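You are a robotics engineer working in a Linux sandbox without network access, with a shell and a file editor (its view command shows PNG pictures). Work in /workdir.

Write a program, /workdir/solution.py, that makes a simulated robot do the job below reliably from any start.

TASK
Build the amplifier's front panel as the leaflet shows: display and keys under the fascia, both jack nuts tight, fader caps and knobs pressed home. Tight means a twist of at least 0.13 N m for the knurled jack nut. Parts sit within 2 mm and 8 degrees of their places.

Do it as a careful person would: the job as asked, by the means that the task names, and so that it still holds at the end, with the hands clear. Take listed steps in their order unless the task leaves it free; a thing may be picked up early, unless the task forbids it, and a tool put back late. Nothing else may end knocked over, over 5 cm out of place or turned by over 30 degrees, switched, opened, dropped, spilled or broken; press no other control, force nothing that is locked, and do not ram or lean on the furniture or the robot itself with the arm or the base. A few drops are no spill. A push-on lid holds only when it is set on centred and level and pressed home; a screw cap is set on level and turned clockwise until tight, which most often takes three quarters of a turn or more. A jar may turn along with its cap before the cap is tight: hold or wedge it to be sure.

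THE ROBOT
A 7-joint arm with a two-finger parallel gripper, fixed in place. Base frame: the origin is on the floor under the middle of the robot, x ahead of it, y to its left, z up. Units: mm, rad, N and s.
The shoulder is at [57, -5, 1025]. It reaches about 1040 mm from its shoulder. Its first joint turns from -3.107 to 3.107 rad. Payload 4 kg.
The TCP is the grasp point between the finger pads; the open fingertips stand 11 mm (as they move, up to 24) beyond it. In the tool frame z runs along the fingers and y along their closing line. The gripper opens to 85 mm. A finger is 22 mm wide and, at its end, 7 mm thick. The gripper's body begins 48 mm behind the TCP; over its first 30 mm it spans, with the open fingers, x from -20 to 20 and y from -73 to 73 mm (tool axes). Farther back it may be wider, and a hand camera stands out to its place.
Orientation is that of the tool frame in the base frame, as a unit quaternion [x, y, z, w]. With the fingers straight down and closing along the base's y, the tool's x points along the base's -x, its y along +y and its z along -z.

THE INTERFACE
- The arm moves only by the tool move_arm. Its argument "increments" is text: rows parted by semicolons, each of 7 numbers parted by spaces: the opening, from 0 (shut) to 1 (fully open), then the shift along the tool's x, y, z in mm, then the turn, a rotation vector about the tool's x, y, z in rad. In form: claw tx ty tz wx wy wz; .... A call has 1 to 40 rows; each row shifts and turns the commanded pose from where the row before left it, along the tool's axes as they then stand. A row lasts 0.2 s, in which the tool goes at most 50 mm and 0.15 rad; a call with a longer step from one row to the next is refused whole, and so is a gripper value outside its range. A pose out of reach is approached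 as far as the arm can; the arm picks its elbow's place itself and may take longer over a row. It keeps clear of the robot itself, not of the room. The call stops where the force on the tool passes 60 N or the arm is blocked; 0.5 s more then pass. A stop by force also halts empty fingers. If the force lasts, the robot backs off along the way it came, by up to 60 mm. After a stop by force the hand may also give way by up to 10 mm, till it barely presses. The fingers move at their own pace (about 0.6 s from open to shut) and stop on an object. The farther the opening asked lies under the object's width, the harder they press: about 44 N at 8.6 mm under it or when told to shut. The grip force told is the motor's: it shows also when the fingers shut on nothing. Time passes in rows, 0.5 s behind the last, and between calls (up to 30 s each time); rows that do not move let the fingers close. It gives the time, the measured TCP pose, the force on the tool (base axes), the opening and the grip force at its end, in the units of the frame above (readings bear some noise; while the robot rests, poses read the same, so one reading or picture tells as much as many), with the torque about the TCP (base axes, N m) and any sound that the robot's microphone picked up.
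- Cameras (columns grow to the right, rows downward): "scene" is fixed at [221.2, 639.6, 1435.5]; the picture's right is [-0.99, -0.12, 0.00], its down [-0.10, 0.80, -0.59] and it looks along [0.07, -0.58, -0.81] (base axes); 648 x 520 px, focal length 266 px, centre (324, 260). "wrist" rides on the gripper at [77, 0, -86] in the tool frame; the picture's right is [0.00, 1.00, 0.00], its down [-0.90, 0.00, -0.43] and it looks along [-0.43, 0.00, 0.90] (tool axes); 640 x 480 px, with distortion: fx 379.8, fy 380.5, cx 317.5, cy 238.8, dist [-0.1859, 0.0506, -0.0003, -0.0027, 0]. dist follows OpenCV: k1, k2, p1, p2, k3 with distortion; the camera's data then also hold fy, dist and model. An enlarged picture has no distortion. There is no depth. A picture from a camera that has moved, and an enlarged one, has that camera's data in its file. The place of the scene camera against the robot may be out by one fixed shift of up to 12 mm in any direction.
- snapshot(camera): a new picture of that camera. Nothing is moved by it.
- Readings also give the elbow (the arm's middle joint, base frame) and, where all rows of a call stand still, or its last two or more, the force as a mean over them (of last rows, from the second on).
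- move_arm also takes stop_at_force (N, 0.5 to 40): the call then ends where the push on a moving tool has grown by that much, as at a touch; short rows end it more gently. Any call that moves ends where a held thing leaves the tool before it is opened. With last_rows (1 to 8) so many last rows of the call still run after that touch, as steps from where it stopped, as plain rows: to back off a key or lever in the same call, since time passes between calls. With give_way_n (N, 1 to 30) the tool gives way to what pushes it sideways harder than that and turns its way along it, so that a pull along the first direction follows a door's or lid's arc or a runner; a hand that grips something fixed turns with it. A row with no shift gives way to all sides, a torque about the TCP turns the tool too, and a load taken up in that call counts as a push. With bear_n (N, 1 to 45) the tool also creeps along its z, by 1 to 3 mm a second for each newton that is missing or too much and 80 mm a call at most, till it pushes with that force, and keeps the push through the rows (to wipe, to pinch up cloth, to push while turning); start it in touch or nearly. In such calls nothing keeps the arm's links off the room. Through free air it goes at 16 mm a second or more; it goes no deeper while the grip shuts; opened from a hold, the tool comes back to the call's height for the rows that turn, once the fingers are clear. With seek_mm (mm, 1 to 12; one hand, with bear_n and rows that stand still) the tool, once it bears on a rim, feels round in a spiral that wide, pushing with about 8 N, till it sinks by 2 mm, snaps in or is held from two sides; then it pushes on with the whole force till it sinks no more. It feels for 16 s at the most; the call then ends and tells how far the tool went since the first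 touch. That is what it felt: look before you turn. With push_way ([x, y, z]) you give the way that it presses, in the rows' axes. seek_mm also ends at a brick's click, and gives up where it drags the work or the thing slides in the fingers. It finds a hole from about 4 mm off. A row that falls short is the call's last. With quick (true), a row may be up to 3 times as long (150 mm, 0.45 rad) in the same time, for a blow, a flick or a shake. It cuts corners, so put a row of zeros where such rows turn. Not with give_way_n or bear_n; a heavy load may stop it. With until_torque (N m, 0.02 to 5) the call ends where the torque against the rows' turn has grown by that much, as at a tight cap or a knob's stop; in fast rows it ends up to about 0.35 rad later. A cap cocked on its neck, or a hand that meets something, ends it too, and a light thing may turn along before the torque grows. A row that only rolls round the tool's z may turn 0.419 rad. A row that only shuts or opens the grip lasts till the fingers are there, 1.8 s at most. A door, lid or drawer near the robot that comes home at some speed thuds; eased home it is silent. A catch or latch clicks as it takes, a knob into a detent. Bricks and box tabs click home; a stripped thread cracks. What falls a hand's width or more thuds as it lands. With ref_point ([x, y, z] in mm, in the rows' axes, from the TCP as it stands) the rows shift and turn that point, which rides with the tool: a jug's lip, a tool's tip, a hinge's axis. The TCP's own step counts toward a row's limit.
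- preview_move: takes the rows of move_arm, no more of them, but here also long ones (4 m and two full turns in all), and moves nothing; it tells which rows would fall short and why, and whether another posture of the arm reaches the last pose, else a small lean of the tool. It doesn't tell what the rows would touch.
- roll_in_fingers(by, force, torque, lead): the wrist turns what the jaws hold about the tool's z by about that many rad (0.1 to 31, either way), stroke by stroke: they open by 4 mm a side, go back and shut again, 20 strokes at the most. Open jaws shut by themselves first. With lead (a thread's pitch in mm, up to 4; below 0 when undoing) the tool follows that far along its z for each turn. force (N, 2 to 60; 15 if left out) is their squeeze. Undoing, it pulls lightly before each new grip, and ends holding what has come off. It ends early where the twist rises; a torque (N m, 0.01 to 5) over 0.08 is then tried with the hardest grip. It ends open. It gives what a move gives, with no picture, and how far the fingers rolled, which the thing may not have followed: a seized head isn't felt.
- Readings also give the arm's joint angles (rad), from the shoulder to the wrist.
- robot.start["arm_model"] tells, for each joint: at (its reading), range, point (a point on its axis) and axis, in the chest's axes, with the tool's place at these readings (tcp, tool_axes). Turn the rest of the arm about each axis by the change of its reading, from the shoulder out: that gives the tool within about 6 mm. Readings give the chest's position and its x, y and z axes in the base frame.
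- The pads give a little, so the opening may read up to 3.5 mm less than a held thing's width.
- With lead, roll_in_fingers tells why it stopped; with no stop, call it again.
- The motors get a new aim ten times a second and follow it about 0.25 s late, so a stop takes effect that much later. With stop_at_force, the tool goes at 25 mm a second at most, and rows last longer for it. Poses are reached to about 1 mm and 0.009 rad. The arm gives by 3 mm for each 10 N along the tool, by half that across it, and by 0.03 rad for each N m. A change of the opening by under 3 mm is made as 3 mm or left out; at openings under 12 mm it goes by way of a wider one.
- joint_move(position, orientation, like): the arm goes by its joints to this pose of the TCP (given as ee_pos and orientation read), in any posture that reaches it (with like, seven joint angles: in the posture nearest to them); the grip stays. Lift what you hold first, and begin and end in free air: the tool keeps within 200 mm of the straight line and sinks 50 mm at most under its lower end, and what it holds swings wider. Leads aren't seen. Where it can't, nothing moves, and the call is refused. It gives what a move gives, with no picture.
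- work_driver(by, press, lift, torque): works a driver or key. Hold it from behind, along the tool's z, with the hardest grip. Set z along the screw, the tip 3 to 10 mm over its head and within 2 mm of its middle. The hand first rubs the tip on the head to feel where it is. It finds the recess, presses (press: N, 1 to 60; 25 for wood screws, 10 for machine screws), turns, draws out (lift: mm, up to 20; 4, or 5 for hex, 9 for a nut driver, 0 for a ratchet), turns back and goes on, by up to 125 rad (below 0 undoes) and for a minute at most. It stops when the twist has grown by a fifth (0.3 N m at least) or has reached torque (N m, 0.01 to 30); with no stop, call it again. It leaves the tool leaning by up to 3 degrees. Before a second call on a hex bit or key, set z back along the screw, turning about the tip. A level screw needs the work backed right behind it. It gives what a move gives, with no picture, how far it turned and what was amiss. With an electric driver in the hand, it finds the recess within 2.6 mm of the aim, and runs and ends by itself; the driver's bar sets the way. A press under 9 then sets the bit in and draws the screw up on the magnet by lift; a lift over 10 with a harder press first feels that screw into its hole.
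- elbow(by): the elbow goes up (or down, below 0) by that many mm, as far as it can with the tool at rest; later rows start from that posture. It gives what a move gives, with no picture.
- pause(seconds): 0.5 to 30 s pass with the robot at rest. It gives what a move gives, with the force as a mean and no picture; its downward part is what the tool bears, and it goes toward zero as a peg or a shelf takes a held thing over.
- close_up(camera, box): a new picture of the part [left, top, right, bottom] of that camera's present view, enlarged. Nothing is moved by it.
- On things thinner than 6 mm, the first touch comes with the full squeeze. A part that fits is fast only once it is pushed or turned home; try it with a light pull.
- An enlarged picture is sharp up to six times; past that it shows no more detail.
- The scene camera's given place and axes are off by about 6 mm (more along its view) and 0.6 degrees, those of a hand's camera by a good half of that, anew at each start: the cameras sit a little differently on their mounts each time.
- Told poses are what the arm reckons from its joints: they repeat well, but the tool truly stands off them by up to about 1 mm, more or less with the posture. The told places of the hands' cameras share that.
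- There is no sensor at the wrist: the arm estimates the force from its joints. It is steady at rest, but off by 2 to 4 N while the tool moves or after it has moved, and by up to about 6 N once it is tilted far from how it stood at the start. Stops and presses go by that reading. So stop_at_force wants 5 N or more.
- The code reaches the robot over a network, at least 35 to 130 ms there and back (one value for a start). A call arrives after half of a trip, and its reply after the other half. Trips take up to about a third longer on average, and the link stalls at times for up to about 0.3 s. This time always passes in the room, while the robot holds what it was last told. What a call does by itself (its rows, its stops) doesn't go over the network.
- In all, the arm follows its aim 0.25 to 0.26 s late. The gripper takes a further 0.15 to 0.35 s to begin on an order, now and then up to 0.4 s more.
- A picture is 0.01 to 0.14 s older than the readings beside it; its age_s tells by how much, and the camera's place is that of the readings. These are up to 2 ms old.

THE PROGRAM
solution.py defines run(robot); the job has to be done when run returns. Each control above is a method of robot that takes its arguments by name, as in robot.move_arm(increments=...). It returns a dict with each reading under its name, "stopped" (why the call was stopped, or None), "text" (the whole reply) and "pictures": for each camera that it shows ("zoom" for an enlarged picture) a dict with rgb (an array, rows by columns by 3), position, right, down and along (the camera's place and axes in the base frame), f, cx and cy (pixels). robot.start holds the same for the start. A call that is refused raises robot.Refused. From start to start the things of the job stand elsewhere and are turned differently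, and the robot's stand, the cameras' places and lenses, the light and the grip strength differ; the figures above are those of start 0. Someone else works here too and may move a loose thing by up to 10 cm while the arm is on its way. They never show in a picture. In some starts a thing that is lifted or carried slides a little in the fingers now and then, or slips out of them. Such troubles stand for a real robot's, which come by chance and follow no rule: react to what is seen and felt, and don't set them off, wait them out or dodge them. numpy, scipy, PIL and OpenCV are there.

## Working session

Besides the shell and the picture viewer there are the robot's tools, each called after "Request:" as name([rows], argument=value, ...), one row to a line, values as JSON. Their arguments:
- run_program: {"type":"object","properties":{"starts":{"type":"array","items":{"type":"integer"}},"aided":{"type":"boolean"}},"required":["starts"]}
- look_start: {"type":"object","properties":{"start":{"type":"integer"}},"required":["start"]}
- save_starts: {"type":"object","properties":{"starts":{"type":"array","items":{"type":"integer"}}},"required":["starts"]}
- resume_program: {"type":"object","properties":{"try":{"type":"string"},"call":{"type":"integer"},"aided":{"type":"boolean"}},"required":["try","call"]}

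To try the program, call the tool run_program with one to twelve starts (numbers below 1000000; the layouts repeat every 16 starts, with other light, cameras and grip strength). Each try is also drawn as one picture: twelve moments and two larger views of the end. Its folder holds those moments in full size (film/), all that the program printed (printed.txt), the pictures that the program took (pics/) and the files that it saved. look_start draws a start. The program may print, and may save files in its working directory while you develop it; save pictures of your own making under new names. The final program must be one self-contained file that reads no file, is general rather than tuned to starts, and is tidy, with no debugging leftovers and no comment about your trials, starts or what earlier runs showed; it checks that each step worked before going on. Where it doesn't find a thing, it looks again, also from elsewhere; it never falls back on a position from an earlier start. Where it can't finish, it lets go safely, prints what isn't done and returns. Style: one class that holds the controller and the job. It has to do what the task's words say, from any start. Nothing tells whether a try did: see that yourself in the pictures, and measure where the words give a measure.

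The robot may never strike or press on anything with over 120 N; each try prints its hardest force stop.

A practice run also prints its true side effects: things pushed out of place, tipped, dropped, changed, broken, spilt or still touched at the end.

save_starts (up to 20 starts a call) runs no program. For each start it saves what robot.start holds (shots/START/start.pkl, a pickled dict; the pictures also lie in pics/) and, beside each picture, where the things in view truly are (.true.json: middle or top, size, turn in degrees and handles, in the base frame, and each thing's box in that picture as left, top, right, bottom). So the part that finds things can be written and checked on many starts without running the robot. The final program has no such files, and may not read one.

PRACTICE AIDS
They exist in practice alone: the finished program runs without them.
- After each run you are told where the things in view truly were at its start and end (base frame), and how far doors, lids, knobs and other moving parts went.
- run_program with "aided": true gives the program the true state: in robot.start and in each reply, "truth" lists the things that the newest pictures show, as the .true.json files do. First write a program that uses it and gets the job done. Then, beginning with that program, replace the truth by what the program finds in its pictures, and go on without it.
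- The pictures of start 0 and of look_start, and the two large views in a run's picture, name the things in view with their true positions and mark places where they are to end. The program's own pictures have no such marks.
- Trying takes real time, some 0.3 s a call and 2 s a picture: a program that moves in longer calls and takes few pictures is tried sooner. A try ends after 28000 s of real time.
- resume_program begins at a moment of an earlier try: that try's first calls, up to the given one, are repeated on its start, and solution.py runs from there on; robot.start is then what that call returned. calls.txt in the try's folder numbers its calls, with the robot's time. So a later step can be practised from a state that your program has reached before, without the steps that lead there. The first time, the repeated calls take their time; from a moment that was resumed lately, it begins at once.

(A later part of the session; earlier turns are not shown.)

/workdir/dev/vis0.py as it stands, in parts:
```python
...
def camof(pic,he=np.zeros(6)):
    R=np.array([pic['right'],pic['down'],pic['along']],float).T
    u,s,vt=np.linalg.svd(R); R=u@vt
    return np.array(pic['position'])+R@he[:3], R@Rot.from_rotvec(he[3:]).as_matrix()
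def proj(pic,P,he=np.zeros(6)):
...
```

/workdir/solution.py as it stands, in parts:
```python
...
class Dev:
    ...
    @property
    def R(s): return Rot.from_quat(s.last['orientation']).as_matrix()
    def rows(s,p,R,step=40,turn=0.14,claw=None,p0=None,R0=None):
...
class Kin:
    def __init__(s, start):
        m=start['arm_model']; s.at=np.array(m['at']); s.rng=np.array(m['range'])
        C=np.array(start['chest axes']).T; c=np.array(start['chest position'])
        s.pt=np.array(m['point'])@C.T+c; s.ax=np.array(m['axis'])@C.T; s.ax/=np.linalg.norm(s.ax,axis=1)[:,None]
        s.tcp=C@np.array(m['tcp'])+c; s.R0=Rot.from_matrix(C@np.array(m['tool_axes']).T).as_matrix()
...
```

View /workdir/pics/m.png

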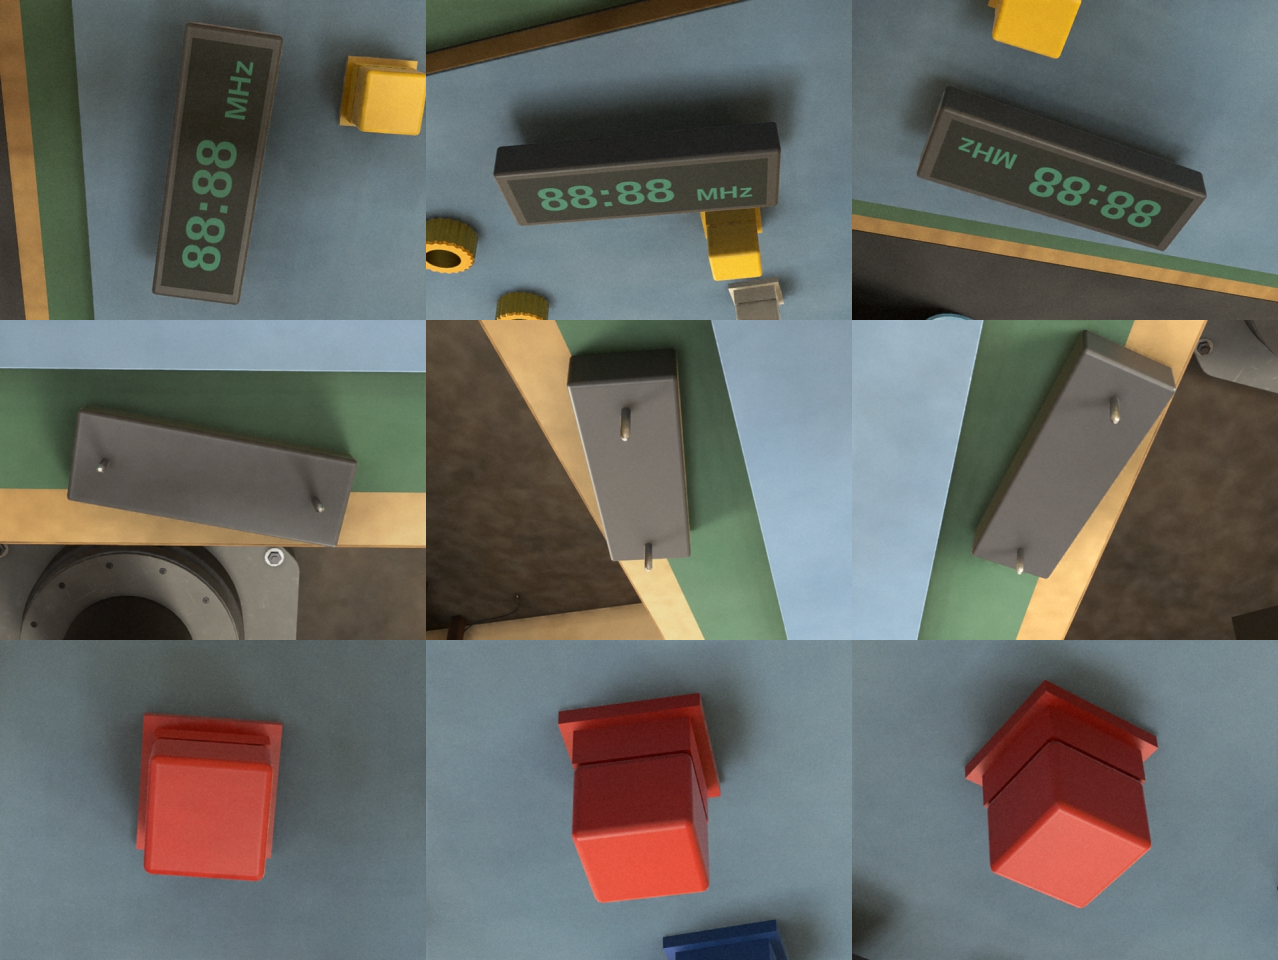

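View /workdir/pics/m2.png

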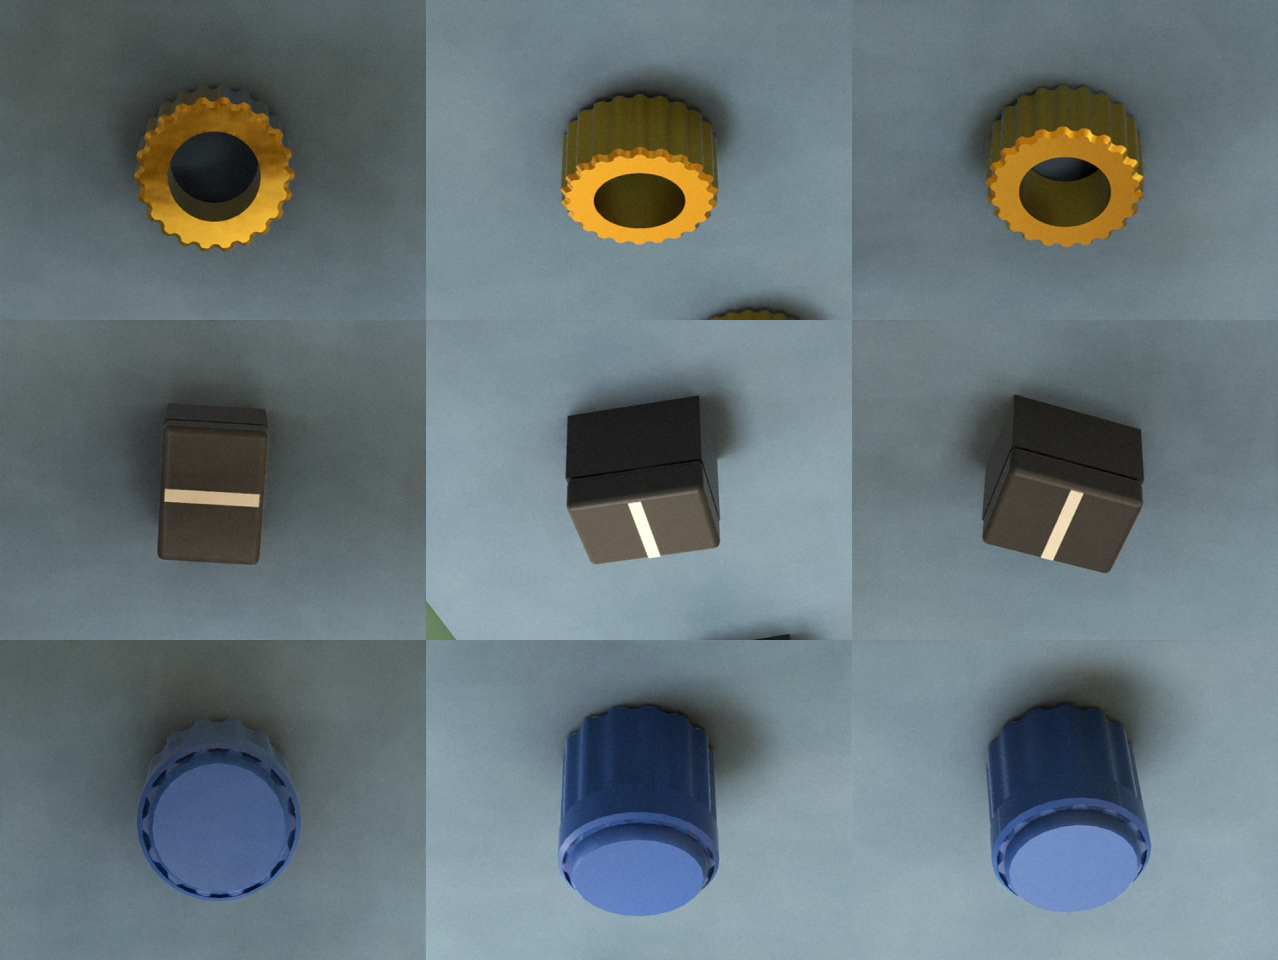

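```bash
cd /workdir; cat > dev/p1_geometry.py <<'EOF'
"""Assemble the amplifier's front panel as its leaflet shows.

The hand camera does the measuring: edge models of the parts are fitted to its
pictures. The "panel frame" lies under the middle of the control board, on the
blue job board, with x to the right of the lettering and y to its top.
Lengths are in mm; poses are 4 x 4 matrices.
"""
import itertools
import math
from types import SimpleNamespace as Record

import cv2
import numpy as np
from scipy.optimize import least_squares
from scipy.spatial.transform import Rotation

PI = math.pi
UP = np.array([0.0, 0.0, 1.0])


# ---------------------------------------------------------------- rigid motions

def rigid(axes=np.eye(3), origin=(0, 0, 0)):
    pose = np.eye(4)
    pose[:3, :3], pose[:3, 3] = axes, origin
    return pose


def shift(x=0.0, y=0.0, z=0.0):
    return rigid(origin=(x, y, z))


def turn(x=0.0, y=0.0, z=0.0):
    return rigid(Rotation.from_rotvec([x, y, z]).as_matrix())


def inverse(pose):
    return rigid(pose[:3, :3].T, -pose[:3, :3].T @ pose[:3, 3])


def carry(pose, points):
    return np.asarray(points, float) @ pose[:3, :3].T + pose[:3, 3]


def motion(six):
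    return rigid(Rotation.from_rotvec(six[3:]).as_matrix(), six[:3])


def six_of(pose):
    return np.r_[pose[:3, 3], Rotation.from_matrix(pose[:3, :3]).as_rotvec()]


def heading(pose):
    return math.atan2(pose[1, 0], pose[0, 0])


def lean(pose):
    return math.acos(np.clip(pose[2, 2], -1, 1))


def wrap(angle, period=2 * PI):
    return (angle + period / 2) % period - period / 2


def unit(vectors):
    return vectors / (np.linalg.norm(vectors, axis=-1, keepdims=True) + 1e-9)


# ---------------------------------------------------------------- edge models
# A shape holds edge samples and convex hulls. An edge sample is a row of: point,
# tangent, the normals of its two faces, whether it shows only as a silhouette,
# and whether it is brighter outside (1), inside (-1) or either (0).

def oblong(x, y, length, width):
    return np.array([[-1, -1], [1, -1], [1, 1], [-1, 1]]) * [length / 2, width / 2] + [x, y]


def disc(x, y, diameter, sides=None):
    sides = sides or (12 if diameter < 12 else 32)
    angle = np.arange(sides) * 2 * PI / sides
    return np.c_[np.cos(angle), np.sin(angle)] * diameter / 2 / math.cos(PI / sides) + [x, y]


def samples(start, end, face_a, face_b, pitch, smooth=0, sign=0):
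    count = max(1, round(np.linalg.norm(end - start) / pitch))
    share = (np.arange(count) + 0.7) / (count + 0.4)
    rest = np.r_[unit(end - start), face_a, face_b, smooth, sign]
    return np.c_[start + share[:, None] * (end - start), np.tile(rest, (count, 1))]


def mark(outline, z, sign, pitch=3.0, facing=UP):
    """A line on a level face: a hole's rim or the border of a print."""
    corners = np.c_[outline, np.full(len(outline), z)]
    edges = [samples(a, b, facing, facing, pitch, sign=sign)
             for a, b in zip(corners, np.roll(corners, -1, 0))]
    return Record(edges=np.vstack(edges), hulls=[])


def prism(outline, foot, top, pitch=3.0, show="all", sign=0):
    """An upright convex body; show is "all" its edges, its "top" rim or "none"."""
    low = np.c_[outline, np.full(len(outline), foot)]
    high = low + (top - foot) * UP
    sides = unit(np.cross(np.roll(low, -1, 0) - low, UP))
    hull = np.vstack([np.c_[sides, (sides * low).sum(1)], [0, 0, 1, top], [0, 0, -1, -foot]])
    edges = [np.zeros((0, 14))]
    for i in range(len(outline) if show != "none" else 0):
        edges.append(samples(high[i - 1], high[i], UP, sides[i - 1], pitch, sign=sign))
        if show == "all":
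            edges.append(samples(low[i - 1], low[i], -UP, sides[i - 1], pitch))
            edges.append(samples(low[i], high[i], sides[i - 1], sides[i], pitch, len(outline) > 4))
    return Record(edges=np.vstack(edges), hulls=[hull])


def joined(*shapes):
    return Record(edges=np.vstack([s.edges for s in shapes]),
                  hulls=[h for s in shapes for h in s.hulls])


def moved(hulls, pose):
    normals = [h[:, :3] @ pose[:3, :3].T for h in hulls]
    return [np.c_[n, h[:, 3] + n @ pose[:3, 3]] for n, h in zip(normals, hulls)]


def hidden(points, eye, hulls):
    """Which points have one of the hulls between them and the eye."""
    result = np.zeros(len(points), bool)
    for hull in hulls:
        depth = hull[:, 3] - 0.15 - points @ hull[:, :3].T
        rate = (eye - points) @ hull[:, :3].T
        share = depth / np.where(np.abs(rate) < 1e-9, 1e-9, rate)
        enter = np.where(rate < -1e-9, share, 0).max(1).clip(0)
        leave = np.where(rate > -1e-9, share, 1).min(1).clip(None, 1)
        result |= enter < leave
    return result


def facing(edges, eyes):
    """Which edge samples show from each of the eyes, apart from what hides them."""
    a, b = [eyes @ edges[:, i:i + 3].T > (edges[:, :3] * edges[:, i:i + 3]).sum(1) for i in (6, 9)]
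    return np.where(edges[:, 12] > 0, a ^ b, a | b)


def tip_reach(opening):
    """How far the fingertips stand beyond the TCP at an opening."""
    return math.sqrt(57.5 ** 2 - (opening / 2 - 5.5) ** 2) - 33.3


def finger_hulls(opening):
    """Generous bounds of both fingers, in the tool frame."""
    tip, half = tip_reach(opening), opening / 2
    bodies = []
    for side in (-1, 1):
        bodies += [prism(oblong(0, side * (half + 8), 25, 16.4), tip - 40, tip + 1, show="none"),
                   prism(oblong(0, side * (half + 17), 42, 44), -60, tip - 35, show="none")]
    return joined(*bodies).hulls


EOF
cat > dev/p2_parts.py <<'EOF'
# ---------------------------------------------------------------- the product

FRONT_ROW, BACK_ROW = -22.0, 20.0
KEY_PLACES = {"blue": (-82, FRONT_ROW), "green": (-56, FRONT_ROW), "yellow": (-30, FRONT_ROW),
              "white": (-4, FRONT_ROW), "red": (-124, BACK_ROW)}
TONE_PLACES = {"blue": (26, FRONT_ROW), "green": (56, FRONT_ROW), "red": (86, FRONT_ROW)}
VOLUME_PLACE = (112, 19)
JACK_PLACES = ((-116, FRONT_ROW), (116, FRONT_ROW))
FADER_PLACES = ((-25, 26), (-1, 18), (23, 13), (47, 20), (71, 28))
DISPLAY_PLACE = (-74, BACK_ROW)
RAIL_TOP, STEM_TOP, SOCKET_TOP, JACK_TOP, LEVER_TOP, SHAFT_TOP = 35.8, 35.9, 31.0, 47.2, 49.9, 55.0
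PLATE, HANDLE_X, HANDLE_Y, HANDLE_TOP = 2.0, 150.0, 32.0, 35.0


def board_shape():
    bodies = [prism(oblong(0, 0, 336, 104), 0, 8, 16, "top"),
              prism(oblong(0, 0, 300, 84), 8, 21, show="none"),
              prism(oblong(*DISPLAY_PLACE, 61, 14), 21, SOCKET_TOP, show="none")]
    for side in (-1, 1):
        bodies.append(prism(oblong(side * 150.5, 0, 9, 84), 8, RAIL_TOP, 8, "top"))
    for x, y in FADER_PLACES:
        bodies += [prism(oblong(x, BACK_ROW, 8.7, 39.8), 21, 31.8, 5, "top", -1),
                   prism(oblong(x, y, 1.8, 4.8), 31.8, LEVER_TOP, show="none")]
    for place in KEY_PLACES.values():
        bodies += [prism(oblong(*place, 13, 13), 21, 26.3, 5, "top"),
                   prism(oblong(*place, 3.9, 3.9), 26.3, STEM_TOP, 2, "top", -1)]
    for place in (*TONE_PLACES.values(), VOLUME_PLACE):
        bodies += [prism(disc(*place, 15.2, 16), 21, 35.6, show="top", sign=-1),
                   prism(disc(*place, 6), 35.6, SHAFT_TOP - 1, show="none"),
                   mark(disc(*place, 4.15, 8), SHAFT_TOP, -1)]
    for place in JACK_PLACES:
        bodies += [prism(oblong(*place, 15.9, 15.9), 21, RAIL_TOP, 5, "top"),
                   prism(disc(*place, 9.4), RAIL_TOP, JACK_TOP - 0.5, show="none"),
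                   mark(disc(*place, 5.8), JACK_TOP, 1)]
    return joined(*bodies)


def fascia_shape():
    holes = [oblong(*place, 15.6, 15.6) for place in KEY_PLACES.values()]
    holes += [oblong(x, BACK_ROW, 4.2, 33.8) for x, _ in FADER_PLACES]
    holes += [disc(*place, 7.6) for place in (*TONE_PLACES.values(), VOLUME_PLACE)]
    holes += [disc(*place, 10.8) for place in JACK_PLACES] + [oblong(*DISPLAY_PLACE, 68.2, 24.2)]
    bodies = [mark(oblong(0, 0, 320, 88), PLATE, 0, 5)] + [mark(h, PLATE, 0, 4) for h in holes]
    for side in (-1, 1):
        x = side * HANDLE_X
        bodies += [prism(oblong(x, 0, 9, 73), HANDLE_TOP - 9, HANDLE_TOP, show="none")]
        bodies += [prism(disc(x, y, 9), PLATE, HANDLE_TOP, show="none") for y in (-HANDLE_Y, HANDLE_Y)]
    return joined(*bodies)


BOARD, FASCIA = board_shape(), fascia_shape()

# Each kind of loose part stands on z = 0 of its own frame. symmetry is the turn
# about z that leaves it the same (0: any).
KEY = Record(name="key cap", size=(14, 14, 18), symmetry=PI / 2, shape=joined(
    prism(oblong(0, 0, 17, 17), 0, 1.5, 2), prism(oblong(0, 0, 14, 14), 1.5, 17.9, 2)))
NUT = Record(name="jack nut", size=(18, 18, 9), symmetry=0, shape=joined(
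    prism(disc(0, 0, 17.4), 0, 9), mark(disc(0, 0, 10.2, 24), 9, 1)))
FADER = Record(name="fader cap", size=(12, 16, 14), symmetry=PI, shape=joined(
    prism(oblong(0, 0, 12, 16), 0, 13.9, 2), mark(oblong(0, 0, 11, 1.6), 14.1, -1, 1.5)))
TONE = Record(name="tone knob", size=(18, 18, 19), symmetry=0, shape=joined(
    prism(disc(0, 0, 17.8), 0, 16), prism(disc(0, 0, 14.6), 16, 19, show="top")))
VOLUME = Record(name="volume knob", size=(32, 32, 20), symmetry=0, shape=joined(
    prism(disc(0, 0, 31.6), 0, 20)))
DISPLAY = Record(name="display", size=(66, 22, 17), symmetry=2 * PI, shape=joined(
    prism(oblong(0, 0, 65.8, 21.8), 9, 16.9), mark(oblong(0, 0, 62, 18), 17, 1),
    *[prism(disc(x, 0, 2), 0, 9) for x in (-25, 25)]))


EOF
cat > dev/p3_vision.py <<'EOF'
# ---------------------------------------------------------------- pictures

def view_of(picture):
    """A picture with its lens and the pose of its camera, as the robot tells it."""
    axes = np.array([picture["right"], picture["down"], picture["along"]], float).T
    told = rigid(Rotation.from_matrix(axes).as_matrix(), picture["position"])
    return Record(rgb=np.asarray(picture["rgb"], np.float32), told=told, camera=told, hand=[],
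                  focal=np.array([picture["f"], picture.get("fy") or picture["f"]], float),
                  centre=np.array([picture["cx"], picture["cy"]], float),
                  dist=picture.get("dist"), cache={})


def pixels(view, seen):
    """Where points, given in the camera's frame, fall in the picture."""
    depth = np.maximum(seen[..., 2], 1.0)
    x, y = np.clip(seen[..., 0] / depth, -2, 2), np.clip(seen[..., 1] / depth, -2, 2)
    if view.dist is not None:
        k1, k2, p1, p2, k3 = (float(k) for k in view.dist)
        r2 = x * x + y * y
        gain = 1 + r2 * (k1 + r2 * (k2 + r2 * k3))
        x, y = (x * gain + 2 * p1 * x * y + p2 * (r2 + 2 * x * x),
                y * gain + 2 * p2 * x * y + p1 * (r2 + 2 * y * y))
    return np.stack([x * view.focal[0] + view.centre[0], y * view.focal[1] + view.centre[1]], -1)


def project(view, points):
    return pixels(view, carry(inverse(view.camera), points))


def inside(view, spots, margin=0.0):
    height, width = view.rgb.shape[:2]
    x, y = spots[..., 0], spots[..., 1]
    return (x >= margin) & (x <= width - 1 - margin) & (y >= margin) & (y <= height - 1 - margin)


def blurred(view, sigma):
    sigma = round(max(sigma, 0.7) * 4) / 4
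    if sigma not in view.cache:
        view.cache[sigma] = cv2.GaussianBlur(view.rgb, (0, 0), sigma)
    return view.cache[sigma]


def sample(image, spots):
    spots = spots.astype(np.float32)
    return cv2.remap(image, spots[..., 0], spots[..., 1], cv2.INTER_LINEAR, None, cv2.BORDER_REPLICATE)


def colours_at(view, points):
    """The colours at an array (rows by columns) of points, and where the view holds them."""
    spots = project(view, points)
    clear = inside(view, spots, 1)
    if view.hand:
        clear[clear] = ~hidden(points[clear], view.camera[:3, 3], view.hand)
    return sample(view.rgb, spots), clear


def plan_grid(frame, xs, ys, z):
    x, y = np.meshgrid(xs, ys)
    return carry(frame, np.stack([x, y, np.full(x.shape, z)], -1))


# ---------------------------------------------------------------- fitting edge models

def visible_edges(shape, pose, view, blockers=()):
    edges = shape.edges[facing(shape.edges, carry(inverse(pose), view.camera[:3, 3]))]
    points = carry(pose, edges[:, :3])
    hulls = moved(shape.hulls, pose) + view.hand + list(blockers)
    return edges[inside(view, project(view, points), 4) & ~hidden(points, view.camera[:3, 3], hulls)]


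def match_edges(edges, pose, view, reach):
    """Search across each edge, by reach mm either way, for the picture's own edge."""
    seen = inverse(view.camera) @ pose
    points = carry(seen, edges[:, :3])
    spots = pixels(view, points)
    along = unit(pixels(view, carry(seen, edges[:, :3] + 0.3 * edges[:, 3:6])) - spots)
    across = np.c_[-along[:, 1], along[:, 0]]
    scale = view.focal[0] / points[:, 2]
    span = np.maximum(reach * scale, 1.6)
    image = blurred(view, np.median(span) / 5)
    steps = np.linspace(-1.25, 1.25, 21)
    line = spots[:, None] + (span[:, None] * steps)[..., None] * across[:, None]
    sideways = (along * np.maximum(0.5 * scale, 1)[:, None])[:, None]
    profile = sum(sample(image, line + k * sideways) for k in (-1, -0.5, 0, 0.5, 1)) / 5
    slope = profile[:, 2:] - profile[:, :-2]
    sign = edges[:, 13:14]
    strength = np.where(sign == 0, np.linalg.norm(slope, axis=2), slope.sum(2) * sign / 1.7)
    left, middle, right = strength[:, :-2], strength[:, 1:-1], strength[:, 2:]
    merit = middle * ((middle >= left) & (middle >= right)) * np.exp(-0.6 * steps[2:-2] ** 2)
    best = (np.arange(len(edges)), merit.argmax(1))
    bend = np.minimum(left[best] - 2 * middle[best] + right[best], -1e-6)
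    offset = (steps[2:-2][best[1]] + 0.0625 * (left[best] - right[best]) / bend) * span
    contrast = np.maximum(merit[best], 0) / np.maximum(0.25 * span / scale, 0.15)
    weight = np.where(merit[best] > 1.0, contrast / (contrast + 20), 0)
    return Record(points=edges[:, :3], target=spots + offset[:, None] * across, across=across,
                  scale=scale, weight=weight)


def fit(shape, pose, views, slack, reaches, blockers=(), mount_slack=None):
    """Refine a pose so that the shape's edges lie on those in the views.

    slack is the expected error of the pose along and about its own axes. With
    mount_slack the cameras of the views are corrected too, all in the same way.
    Gives the pose and the share of the shape's edges that the views bear out.
    """
    slack = np.r_[slack, np.zeros(6) if mount_slack is None else mount_slack]
    free = np.flatnonzero(slack)
    cameras = [view.camera for view in views]

    def unpack(x):
        full = np.zeros(12)
        full[free] = x * slack[free]
        return pose @ motion(full[:6]), motion(full[6:])

    def misses(x):
        body, mount = unpack(x)
        return np.concatenate([
            ((pixels(view, carry(inverse(camera @ mount) @ body, m.points)) - m.target) * m.across).sum(1) / m.scale
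            for view, camera, m in matches])

    x = np.zeros(len(free))
    body = pose
    for reach in reaches:
        shown = [(view, camera, visible_edges(shape, body, view, blockers)) for view, camera in zip(views, cameras)]
        matches = [(view, camera, match_edges(edges, body, view, reach)) for view, camera, edges in shown if len(edges)]
        if sum(len(m.weight) for _, _, m in matches) < 12:
            return Record(pose=body, support=0.0, count=0)
        trust = np.concatenate([m.weight for _, _, m in matches])
        miss = misses(x)
        slopes = np.stack([(misses(x + 1e-3 * e) - miss) / 1e-3 for e in np.eye(len(x))], 1)
        step = np.zeros(len(x))
        for spread in (0.8, 0.5, 0.35, 0.25, 0.25):
            weight = trust / (1 + ((miss + slopes @ step) / (spread * reach)) ** 2) ** 2 / (0.3 + 0.4 * reach) ** 2
            normal = slopes.T @ (slopes * weight[:, None]) + np.eye(len(x))
            step = -np.linalg.solve(normal, slopes.T @ (weight * miss) + x)
        x = x + step
        body, mount = unpack(x)
        for view, camera in zip(views, cameras):
            view.camera = camera @ mount
    agree = (trust > 0.15) & (np.abs(misses(x)) < 0.5 * reaches[-1])
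    return Record(pose=body, support=float(agree.mean()), count=int(agree.sum()))


def edge_scores(shape, poses, view, blur, most=160):
    """How well each of many poses puts the shape's edges on edges of the view, at a blur in mm."""
    seen = (inverse(view.camera) @ poses).astype(np.float32)
    eyes = -np.einsum("nji,nj->ni", seen[:, :3, :3], seen[:, :3, 3])
    edges = shape.edges[facing(shape.edges, eyes[::max(1, len(eyes) // 200)]).any(0)]
    edges = edges[::1 + len(edges) // most].astype(np.float32)
    sigma = max(1.0, blur * view.focal[0] / np.median(seen[:, 2, 3]))
    image = blurred(view, sigma)
    gx, gy = [cv2.Sobel(image, cv2.CV_32F, *d) * np.float32(sigma / 8) for d in ((1, 0), (0, 1))]
    maps = np.dstack([(gx * gx).sum(2), (gx * gy).sum(2), (gy * gy).sum(2), gx.sum(2), gy.sum(2)])
    height, width = maps.shape[:2]
    scores = []
    for first in range(0, len(seen), 2000):
        part = seen[first:first + 2000]
        axes = part[:, :3, :3].transpose(0, 2, 1)
        points = edges[:, :3] @ axes + part[:, None, :3, 3]
        spots = pixels(view, points)
        tx, ty = np.moveaxis(unit(pixels(view, points + edges[:, 3:6] @ axes) - spots), -1, 0)
        xx, xy, yy, lx, ly = np.moveaxis(maps[np.rint(spots[..., 1]).astype(int).clip(0, height - 1),
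                                              np.rint(spots[..., 0]).astype(int).clip(0, width - 1)], -1, 0)
        across = np.sqrt(np.abs(xx * ty * ty - 2 * xy * tx * ty + yy * tx * tx))
        along = np.sqrt(np.abs(xx * tx * tx + 2 * xy * tx * ty + yy * ty * ty))
        across = np.where(edges[:, 13] * (ly * tx - lx * ty) < 0, 0, across)
        merit = np.maximum(across - 1.5 * along, 0)
        shows = facing(edges, eyes[first:first + 2000])
        scores.append((merit / (merit + 8) * inside(view, spots) * shows).sum(1) / (shows.sum(1) + 5))
    return np.concatenate(scores)


def pose_grid(pose, xs, ys, turns=(0,), zs=(0,)):
    """Poses round this one: shifted along its own axes and turned about its z."""
    offsets = np.array(list(itertools.product(xs, ys, zs)), float)
    grid = np.repeat(np.array([turn(z=a) for a in turns]), len(offsets), 0)
    grid[:, :3, 3] = np.tile(offsets, (len(turns), 1))
    return pose @ grid


def span(limit, step):
    return np.arange(-round(limit / step), round(limit / step) + 1) * step


# ---------------------------------------------------------------- finding things

BENCH_GUESS = 750.0


def bench_guess(views):
    """The rough panel frame: a brown circuit board on a big blue board, on wood."""
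    cell = 6.0
    xs = ys = span(1260, cell)
    points = plan_grid(np.eye(4), xs, ys, BENCH_GUESS + 8)
    total, count = np.zeros(points.shape[:2], np.float32), np.zeros(points.shape[:2], np.float32)
    for view in views:
        rgb, clear = colours_at(view, points)
        clear &= carry(inverse(view.camera), points)[..., 2] > 100
        blueness = (rgb[..., 2] - rgb[..., 0]) / (rgb.sum(2) + 40)
        total += np.clip(blueness / 0.12 + 0.3, -1, 1) * clear
        count += clear
    blue = total / np.maximum(count, 1)
    x, y = np.meshgrid(span(480, cell), span(480, cell))
    best = (-np.inf, None)
    for angle in np.radians(np.arange(0, 360, 2)):
        u, v = x * math.cos(angle) + y * math.sin(angle), y * math.cos(angle) - x * math.sin(angle)
        pattern = np.where((abs(u) < 385) & (abs(v + 95) < 215), -2.0, 0.0)
        pattern[(abs(u) < 360) & (abs(v + 95) < 170)] = 1
        pattern[(abs(u) < 170) & (v > -175) & (v < 55)] = 0
        pattern[(abs(u) < 150) & (abs(v) < 42)] = -4
        score = cv2.matchTemplate(blue, pattern.astype(np.float32), cv2.TM_CCORR)
        _, top, _, (column, row) = cv2.minMaxLoc(score)
        if top > best[0]:
            best = (top, shift(xs[column + len(x) // 2], ys[row + len(x) // 2], BENCH_GUESS) @ turn(z=angle))
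    return best[1]


EOF
cat > dev/t1.py <<'EOF'
import pickle,json,time
exec(open('dev/p1_geometry.py').read()+open('dev/p2_parts.py').read()+open('dev/p3_vision.py').read())
np.set_printoptions(precision=2, suppress=True, linewidth=200)
for s in range(16):
    st=pickle.load(open(f'shots/{s}/start.pkl','rb'))
    f=json.load(open(f'shots/{s}/pics/000_scene.true.json'))['things'][0]
    t=time.time(); g=bench_guess([view_of(st['pictures']['scene'])])
    print(s,carry(inverse(g),f['centre']),round(math.degrees(wrap(heading(g)-math.radians(f['yaw']))),1),round(time.time()-t,1),g[:2,3],round(math.degrees(heading(g))))
EOF
python3 dev/t1.py
```

```text
0 [ -20.9  -141.55   16.  ] -1.0 0.7 [606. 384.] -40
1 [   6.95 -123.4    16.  ] -0.0 0.6 [618. 336.] -40
2 [   7.56 -127.34   16.  ] 0.0 0.6 [300. 582.] 2
3 [ -10.13 -134.9    16.  ] -0.0 0.6 [708. 264.] -44
4 [   3.45 -174.01   16.  ] -1.0 0.6 [708. 306.] -48
5 [   0.91 -148.27   16.  ] 1.0 0.6 [642. 228.] -50
6 [   2.7  -140.49   16.  ] 0.0 0.6 [330. 540.] -6
7 [   0.7  -135.28   16.  ] 0.0 0.6 [654. 264.] -42
8 [  -5.16 -135.2    16.  ] 1.0 0.6 [ 576. -174.] -84
9 [  19.14 -149.11   16.  ] -1.0 0.6 [720. 252.] -48
10 [   1.39 -137.61   16.  ] 0.0 0.6 [ 510. -342.] -96
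11 [   3.3  -126.21   16.  ] -1.0 0.6 [642. 354.] -42
12 [  11. -134.   16.] -172.0 0.5 [ 516. -288.] -90
13 [   2.65 -131.56   16.  ] 1.0 0.6 [636. 246.] -48
14 [   0.06 -158.42   16.  ] 1.0 0.6 [684. 354.] -44
15 [   9.18 -138.4    16.  ] -2.0 0.6 [ 552. -162.] -88
```

```bash
cd /workdir; cat > dev/p4_arm.py <<'EOF'
# ---------------------------------------------------------------- the arm

FULL_OPENING = 85.0
UPPER_ARM, FOREARM, HAND = 420.8, 314.4, 309.5
NEAR_REACH, FAR_REACH = 272.0, 716.0
DOWN = rigid(np.diag([-1.0, 1.0, -1.0]))


def pointing_down(yaw, pitch=0.0):
    """The tool's axes when its camera looks toward yaw; pitch swings the fingers toward the camera."""
    return turn(z=yaw) @ DOWN @ turn(y=pitch)


def increments(poses, claw):
    steps = [six_of(inverse(a) @ b) for a, b in zip(poses, poses[1:])]
    return "; ".join(" ".join(f"{value:.5f}" for value in (claw, *step)) for step in steps)


class PanelBuilder:
    """Controls the robot and does the job."""

    def __init__(self, robot):
        self.robot = robot
        self.reading = robot.start
        self.aim = self.tool
        self.claw = min(1.0, robot.start["width"] / FULL_OPENING)
        joints = robot.start["arm_model"]["point"]
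        self.shoulder = np.array([*joints[0][:2], joints[1][2]]) + robot.start["chest position"]
        self.lens = view_of(robot.start["pictures"]["wrist"])
        self.mounts = [inverse(self.tool) @ self.lens.told]
        self.mount_error = np.eye(4)
        self.panel = None

    # ------------------------------------------------------------ moving

    @property
    def tool(self):
        return rigid(Rotation.from_quat(self.reading["orientation"]).as_matrix(), self.reading["ee_pos"])

    def wrist_of(self, pose):
        return pose[:3, 3] - HAND * pose[:3, 2] - self.shoulder

    def roll_of(self, pose):
        """About the last joint's angle at a pose: 0 with the camera on the side away from the robot."""
        outward = unit(self.wrist_of(pose) * [1, 1, 0])
        sideways = np.cross(UP, outward)
        ahead = np.cross(pose[:3, 2], sideways)
        return math.atan2(pose[:3, 0] @ sideways, pose[:3, 0] @ ahead)

    def overreach(self, pose):
        """How far (mm) the wrist would lie too far out, or below 0 too close in."""
        distance = np.linalg.norm(self.wrist_of(pose))
        return distance - np.clip(distance, NEAR_REACH, FAR_REACH)

    def leaned_into_reach(self, pose, pivot):
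        axis = unit(np.cross(pivot - self.shoulder, UP))
        swing = shift(*pivot) @ turn(*(axis * 0.01 * np.sign(self.overreach(pose)))) @ shift(*-pivot)
        for _ in range(70):
            if self.overreach(pose) == 0:
                break
            pose = swing @ pose
        return pose

    def take_posture(self, pose):
        """Go to a pose by the joints, with the elbow straight over the line from shoulder to wrist."""
        x, y, z = wrist = self.wrist_of(pose)
        distance = np.linalg.norm(wrist)
        elbow = math.acos((distance ** 2 - UPPER_ARM ** 2 - FOREARM ** 2) / (2 * UPPER_ARM * FOREARM))
        upper = math.atan2(math.hypot(x, y), z) - math.asin(FOREARM * math.sin(elbow) / distance)
        hand = math.atan2(pose[:2, 2] @ unit(wrist[:2]), pose[2, 2]) % (2 * PI)
        like = [math.atan2(y, x), upper, 0.0, elbow, 0.0, hand - upper - elbow, self.roll_of(pose)]
        self.reading = self.robot.joint_move(position=pose[:3, 3].tolist(), like=like,
                                             orientation=Rotation.from_matrix(pose[:3, :3]).as_quat().tolist())
        self.aim = pose

    def path(self, start, end, stride=30.0, swing=0.12):
        """Poses from start to end, on a line, rolling the way that the last joint allows."""
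        bearings = [math.atan2(*self.wrist_of(pose)[1::-1]) for pose in (start, end)]
        yaw = self.roll_of(end) - self.roll_of(start) + wrap(bearings[1] - bearings[0])
        tilt = six_of(end @ inverse(turn(z=yaw) @ start))[3:]
        way = end[:3, 3] - start[:3, 3]
        count = max(1, math.ceil(max(np.linalg.norm(way) / stride, np.linalg.norm(tilt + yaw * UP) / swing)))
        return [rigid((turn(*tilt * t) @ turn(z=yaw * t) @ start)[:3, :3], start[:3, 3] + way * t)
                for t in np.arange(1, count + 1) / count]

    def follow(self, poses, **options):
        """Run through the poses; true if nothing stopped the arm."""
        for first in range(0, len(poses), 40):
            rows = [self.aim] + poses[first:first + 40]
            self.reading = self.robot.move_arm(increments=increments(rows, self.claw), **options)
            lag = six_of(inverse(rows[-1]) @ self.tool)
            astray = np.linalg.norm(lag[:3]) > 3 or np.linalg.norm(lag[3:]) > 0.03
            self.aim = self.tool if astray or self.reading["stopped"] or "bear_n" in options else rows[-1]
            if self.reading["stopped"]:
                return False
        return not astray

    def move(self, *stations, stride=30.0, swing=0.12, **options):
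        poses = [self.aim]
        for station in stations:
            poses += self.path(poses[-1], station, stride, swing)
        return self.follow(poses[1:], **options)

    def set_opening(self, opening):
        self.claw = float(np.clip(opening / FULL_OPENING, 0, 1))
        self.follow([self.aim])

    # ------------------------------------------------------------ looking

    @property
    def mount(self):
        """The hand camera's pose on the tool, as the robot tells it."""
        return self.mounts[0] @ motion(np.mean([six_of(inverse(self.mounts[0]) @ m) for m in self.mounts], 0))

    def look(self, point=None, width=None):
        """A picture of the hand camera: all of it, or so many mm round a point."""
        if point is None:
            picture = self.robot.snapshot(camera="wrist")["pictures"]["wrist"]
        else:
            seen = carry(inverse(self.tool @ self.mount @ self.mount_error), point)
            size = np.array(self.lens.rgb.shape[1::-1])
            half = size / 2 * min(1.0, self.lens.focal[0] * width / seen[2] / size[0])
            middle = np.clip(pixels(self.lens, seen), half, size - half)
            box = [int(value) for value in (*(middle - half), *(middle + half))]
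            picture = self.robot.close_up(camera="wrist", box=box)["pictures"]["zoom"]
        view = view_of(picture)
        self.mounts.append(inverse(self.tool) @ view.told)
        view.tool = view.told @ inverse(self.mount)
        view.camera = view.told @ self.mount_error
        view.hand = moved(finger_hulls(self.reading["width"]), view.tool)
        return view

    def viewpoint(self, point, distance, yaw=-PI / 2, pitch=0.0, roll=0.0):
        """A tool pose that shows a point of the panel frame clear of the fingers."""
        target = carry(self.panel, point)
        pose = rigid(self.panel[:3, :3]) @ pointing_down(yaw, pitch) @ turn(x=roll)
        pose[:3, 3] = target - carry(pose @ self.mount, unit(np.array([0, -0.18, 1])) * distance)
        return self.leaned_into_reach(pose, target)

    def find_panel(self):
        """Find the control board, first roughly and then by its edges."""
        views = [view_of(self.robot.start["pictures"]["scene"])]
        self.panel = bench_guess(views)
        self.take_posture(self.viewpoint((0, -60, 0), 400, pitch=0.15))
        view = self.look()
        self.panel = bench_guess([view])
        poses = pose_grid(self.panel, span(30, 3), span(30, 3), span(0.05, 0.0125), span(20, 10))
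        found = fit(BOARD, poses[edge_scores(BOARD, poses, view, 2.5).argmax()], [view],
                    (5, 5, 10, 0.005, 0.005, 0.02), (4, 3, 2, 1.5))
        self.panel = found.pose
        return found

    def calibrate(self):
        """Measure how the hand camera truly sits, from views of the control board."""
        views = []
        for yaw, pitch, roll in ((-PI, 0, 0), (-PI / 2, 0, 0.35), (-PI / 2, -0.4, 0), (-PI / 2, 0.3, 0),
                                 (-PI / 2, 0, -0.35), (0, 0, 0), (-PI / 2, 0, 0)):
            self.move(self.viewpoint((0, 0, 30), 190, yaw, pitch, roll))
            views.append(self.look())
        found = fit(BOARD, self.panel, views, (4, 4, 4, 0.005, 0.005, 0.01), (5, 4, 3, 2, 1.5, 1, 0.8),
                    mount_slack=(3, 3, 3, 0.008, 0.008, 0.008))
        self.panel, self.mount_error = found.pose, inverse(views[0].told) @ views[0].camera
        return found, views

EOF
cat > dev/x1.py <<'EOF'

import pickle
np.set_printoptions(precision=2, suppress=True, linewidth=200)
def slim(v):
    d=dict(vars(v)); d['rgb']=v.rgb.astype(np.uint8); d['cache']={}; return d
def run(robot):
    b=PanelBuilder(robot)
    f=b.find_panel(); print('panel',six_of(b.panel),f.support,f.count,b.reading['joint angles'],b.roll_of(b.tool))
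    f,cv=b.calibrate(); print('cal',six_of(b.panel)*[1,1,1,1e3,1e3,57.3],f.support,f.count,six_of(b.mount_error)*[1,1,1,1e3,1e3,1e3],b.reading['joint angles'])
    views=[]; truth=[]
    for x,y in ((260,-20),(260,-200),(0,-200),(0,-60),(-260,-20),(-260,-200)):
        ok=b.move(b.viewpoint((x,y,0),290,pitch=0.25))
        if not ok: print(b.reading['text'])
        views.append(b.look()); truth+=b.reading['truth']
    print(b.reading['joint angles'])
    b.move(b.viewpoint((0,170,80),300,pitch=0.9)); leaf=b.look()
    pickle.dump(dict(cal=[slim(v) for v in cv],views=[slim(v) for v in views],leaf=slim(leaf),panel=b.panel,err=b.mount_error,mount=b.mount,truth=truth+robot.start['truth']),open('data.pkl','wb'))
EOF
cat dev/p1_geometry.py dev/p2_parts.py dev/p3_vision.py dev/p4_arm.py dev/x1.py > solution.py
```

```text
(no output)
```

Request:
run_program(starts=[9], aided=true)

```text
start 9: the program ran to its end; ended at 46 s after 30 calls; force stops 0; side effects: none; picture: runs/008_start9/film.png
truly, at the start (base frame, mm): fascia plate middle [622.0, 138.0, 766.0], turned -47.0 degrees; display module middle [403.0, 172.0, 753.0], turned 29.0 degrees; key cap middle [518.0, 466.0, 758.0], turned -52.0 degrees; key cap middle [553.0, 430.0, 758.0], turned -47.0 degrees; key cap middle [606.0, 395.0, 758.0], turned 82.0 degrees; key cap middle [506.0, 419.0, 758.0], turned -163.0 degrees; key cap middle [551.0, 378.0, 758.0], turned 50.0 degrees; knurled jack nut middle [421.0, 343.0, 753.0], turned -171.0 degrees; knurled jack nut middle [468.0, 316.0, 753.0], turned -47.0 degrees; fader cap middle [480.0, 177.0, 756.0], turned 132.0 degrees; fader cap middle [511.0, 143.0, 756.0], turned -74.0 degrees; fader cap middle [554.0, 94.0, 756.0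], turned -21.0 degrees; fader cap middle [591.0, 33.0, 756.0], turned -51.0 degrees; fader cap middle [629.0, -7.0, 756.0], turned -47.0 degrees; tone knob middle [831.0, 26.0, 758.0], turned -47.0 degrees; tone knob middle [861.0, -35.0, 758.0], turned -47.0 degrees
truly, at the end (base frame, mm): fascia plate middle [622.0, 138.0, 766.0], turned -47.0 degrees; display module middle [403.0, 172.0, 753.0], turned 29.0 degrees; key cap middle [518.0, 466.0, 758.0], turned -52.0 degrees; key cap middle [553.0, 430.0, 758.0], turned -47.0 degrees; key cap middle [606.0, 395.0, 758.0], turned 82.0 degrees; key cap middle [506.0, 419.0, 758.0], turned -163.0 degrees; key cap middle [551.0, 378.0, 758.0], turned 50.0 degrees; knurled jack nut middle [421.0, 343.0, 753.0], turned -171.0 degrees; knurled jack nut middle [468.0, 316.0, 753.0], turned -47.0 degrees; fader cap middle [480.0, 177.0, 756.0], turned 132.0 degrees; fader cap middle [511.0, 143.0, 756.0], turned -74.0 degrees; fader cap middle [554.0, 94.0, 756.0], turned -21.0 degrees; fader cap middle [591.0, 33.0, 756.0], turned -51.0 degrees; fader cap middle [629.0, -7.0, 756.0], turned -47.0 degrees; tone knob middle [831.0, 26.0, 758.0], turned -47.0 degrees; tone knob middle [861.0, -35.0, 758.0], turned -47.0 degrees
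panel [716.8  226.55 749.93  -0.    -0.    -0.81] 0.9243119266055045 403 [0.269, 0.737, -0.054, 0.771, -0.026, 1.504, 0.431] 0.44044232345082973
cal [714.79 228.29 747.3   -3.17   3.38 -46.48] 0.8896864374763883 2355 [-1.39 -0.52  2.43 -0.62 -3.7  -0.7 ] [0.305, 1.033, -0.035, 0.714, 0.035, 1.395, 0.429]
[0.548, 0.175, -0.148, 2.103, 0.014, 0.618, 0.058]
```

```bash
cd /workdir; ls runs
```

```text
002_start1
003_start5
004_start5
005_start5
006_start5
007_start0
007_start5
008_start9
```

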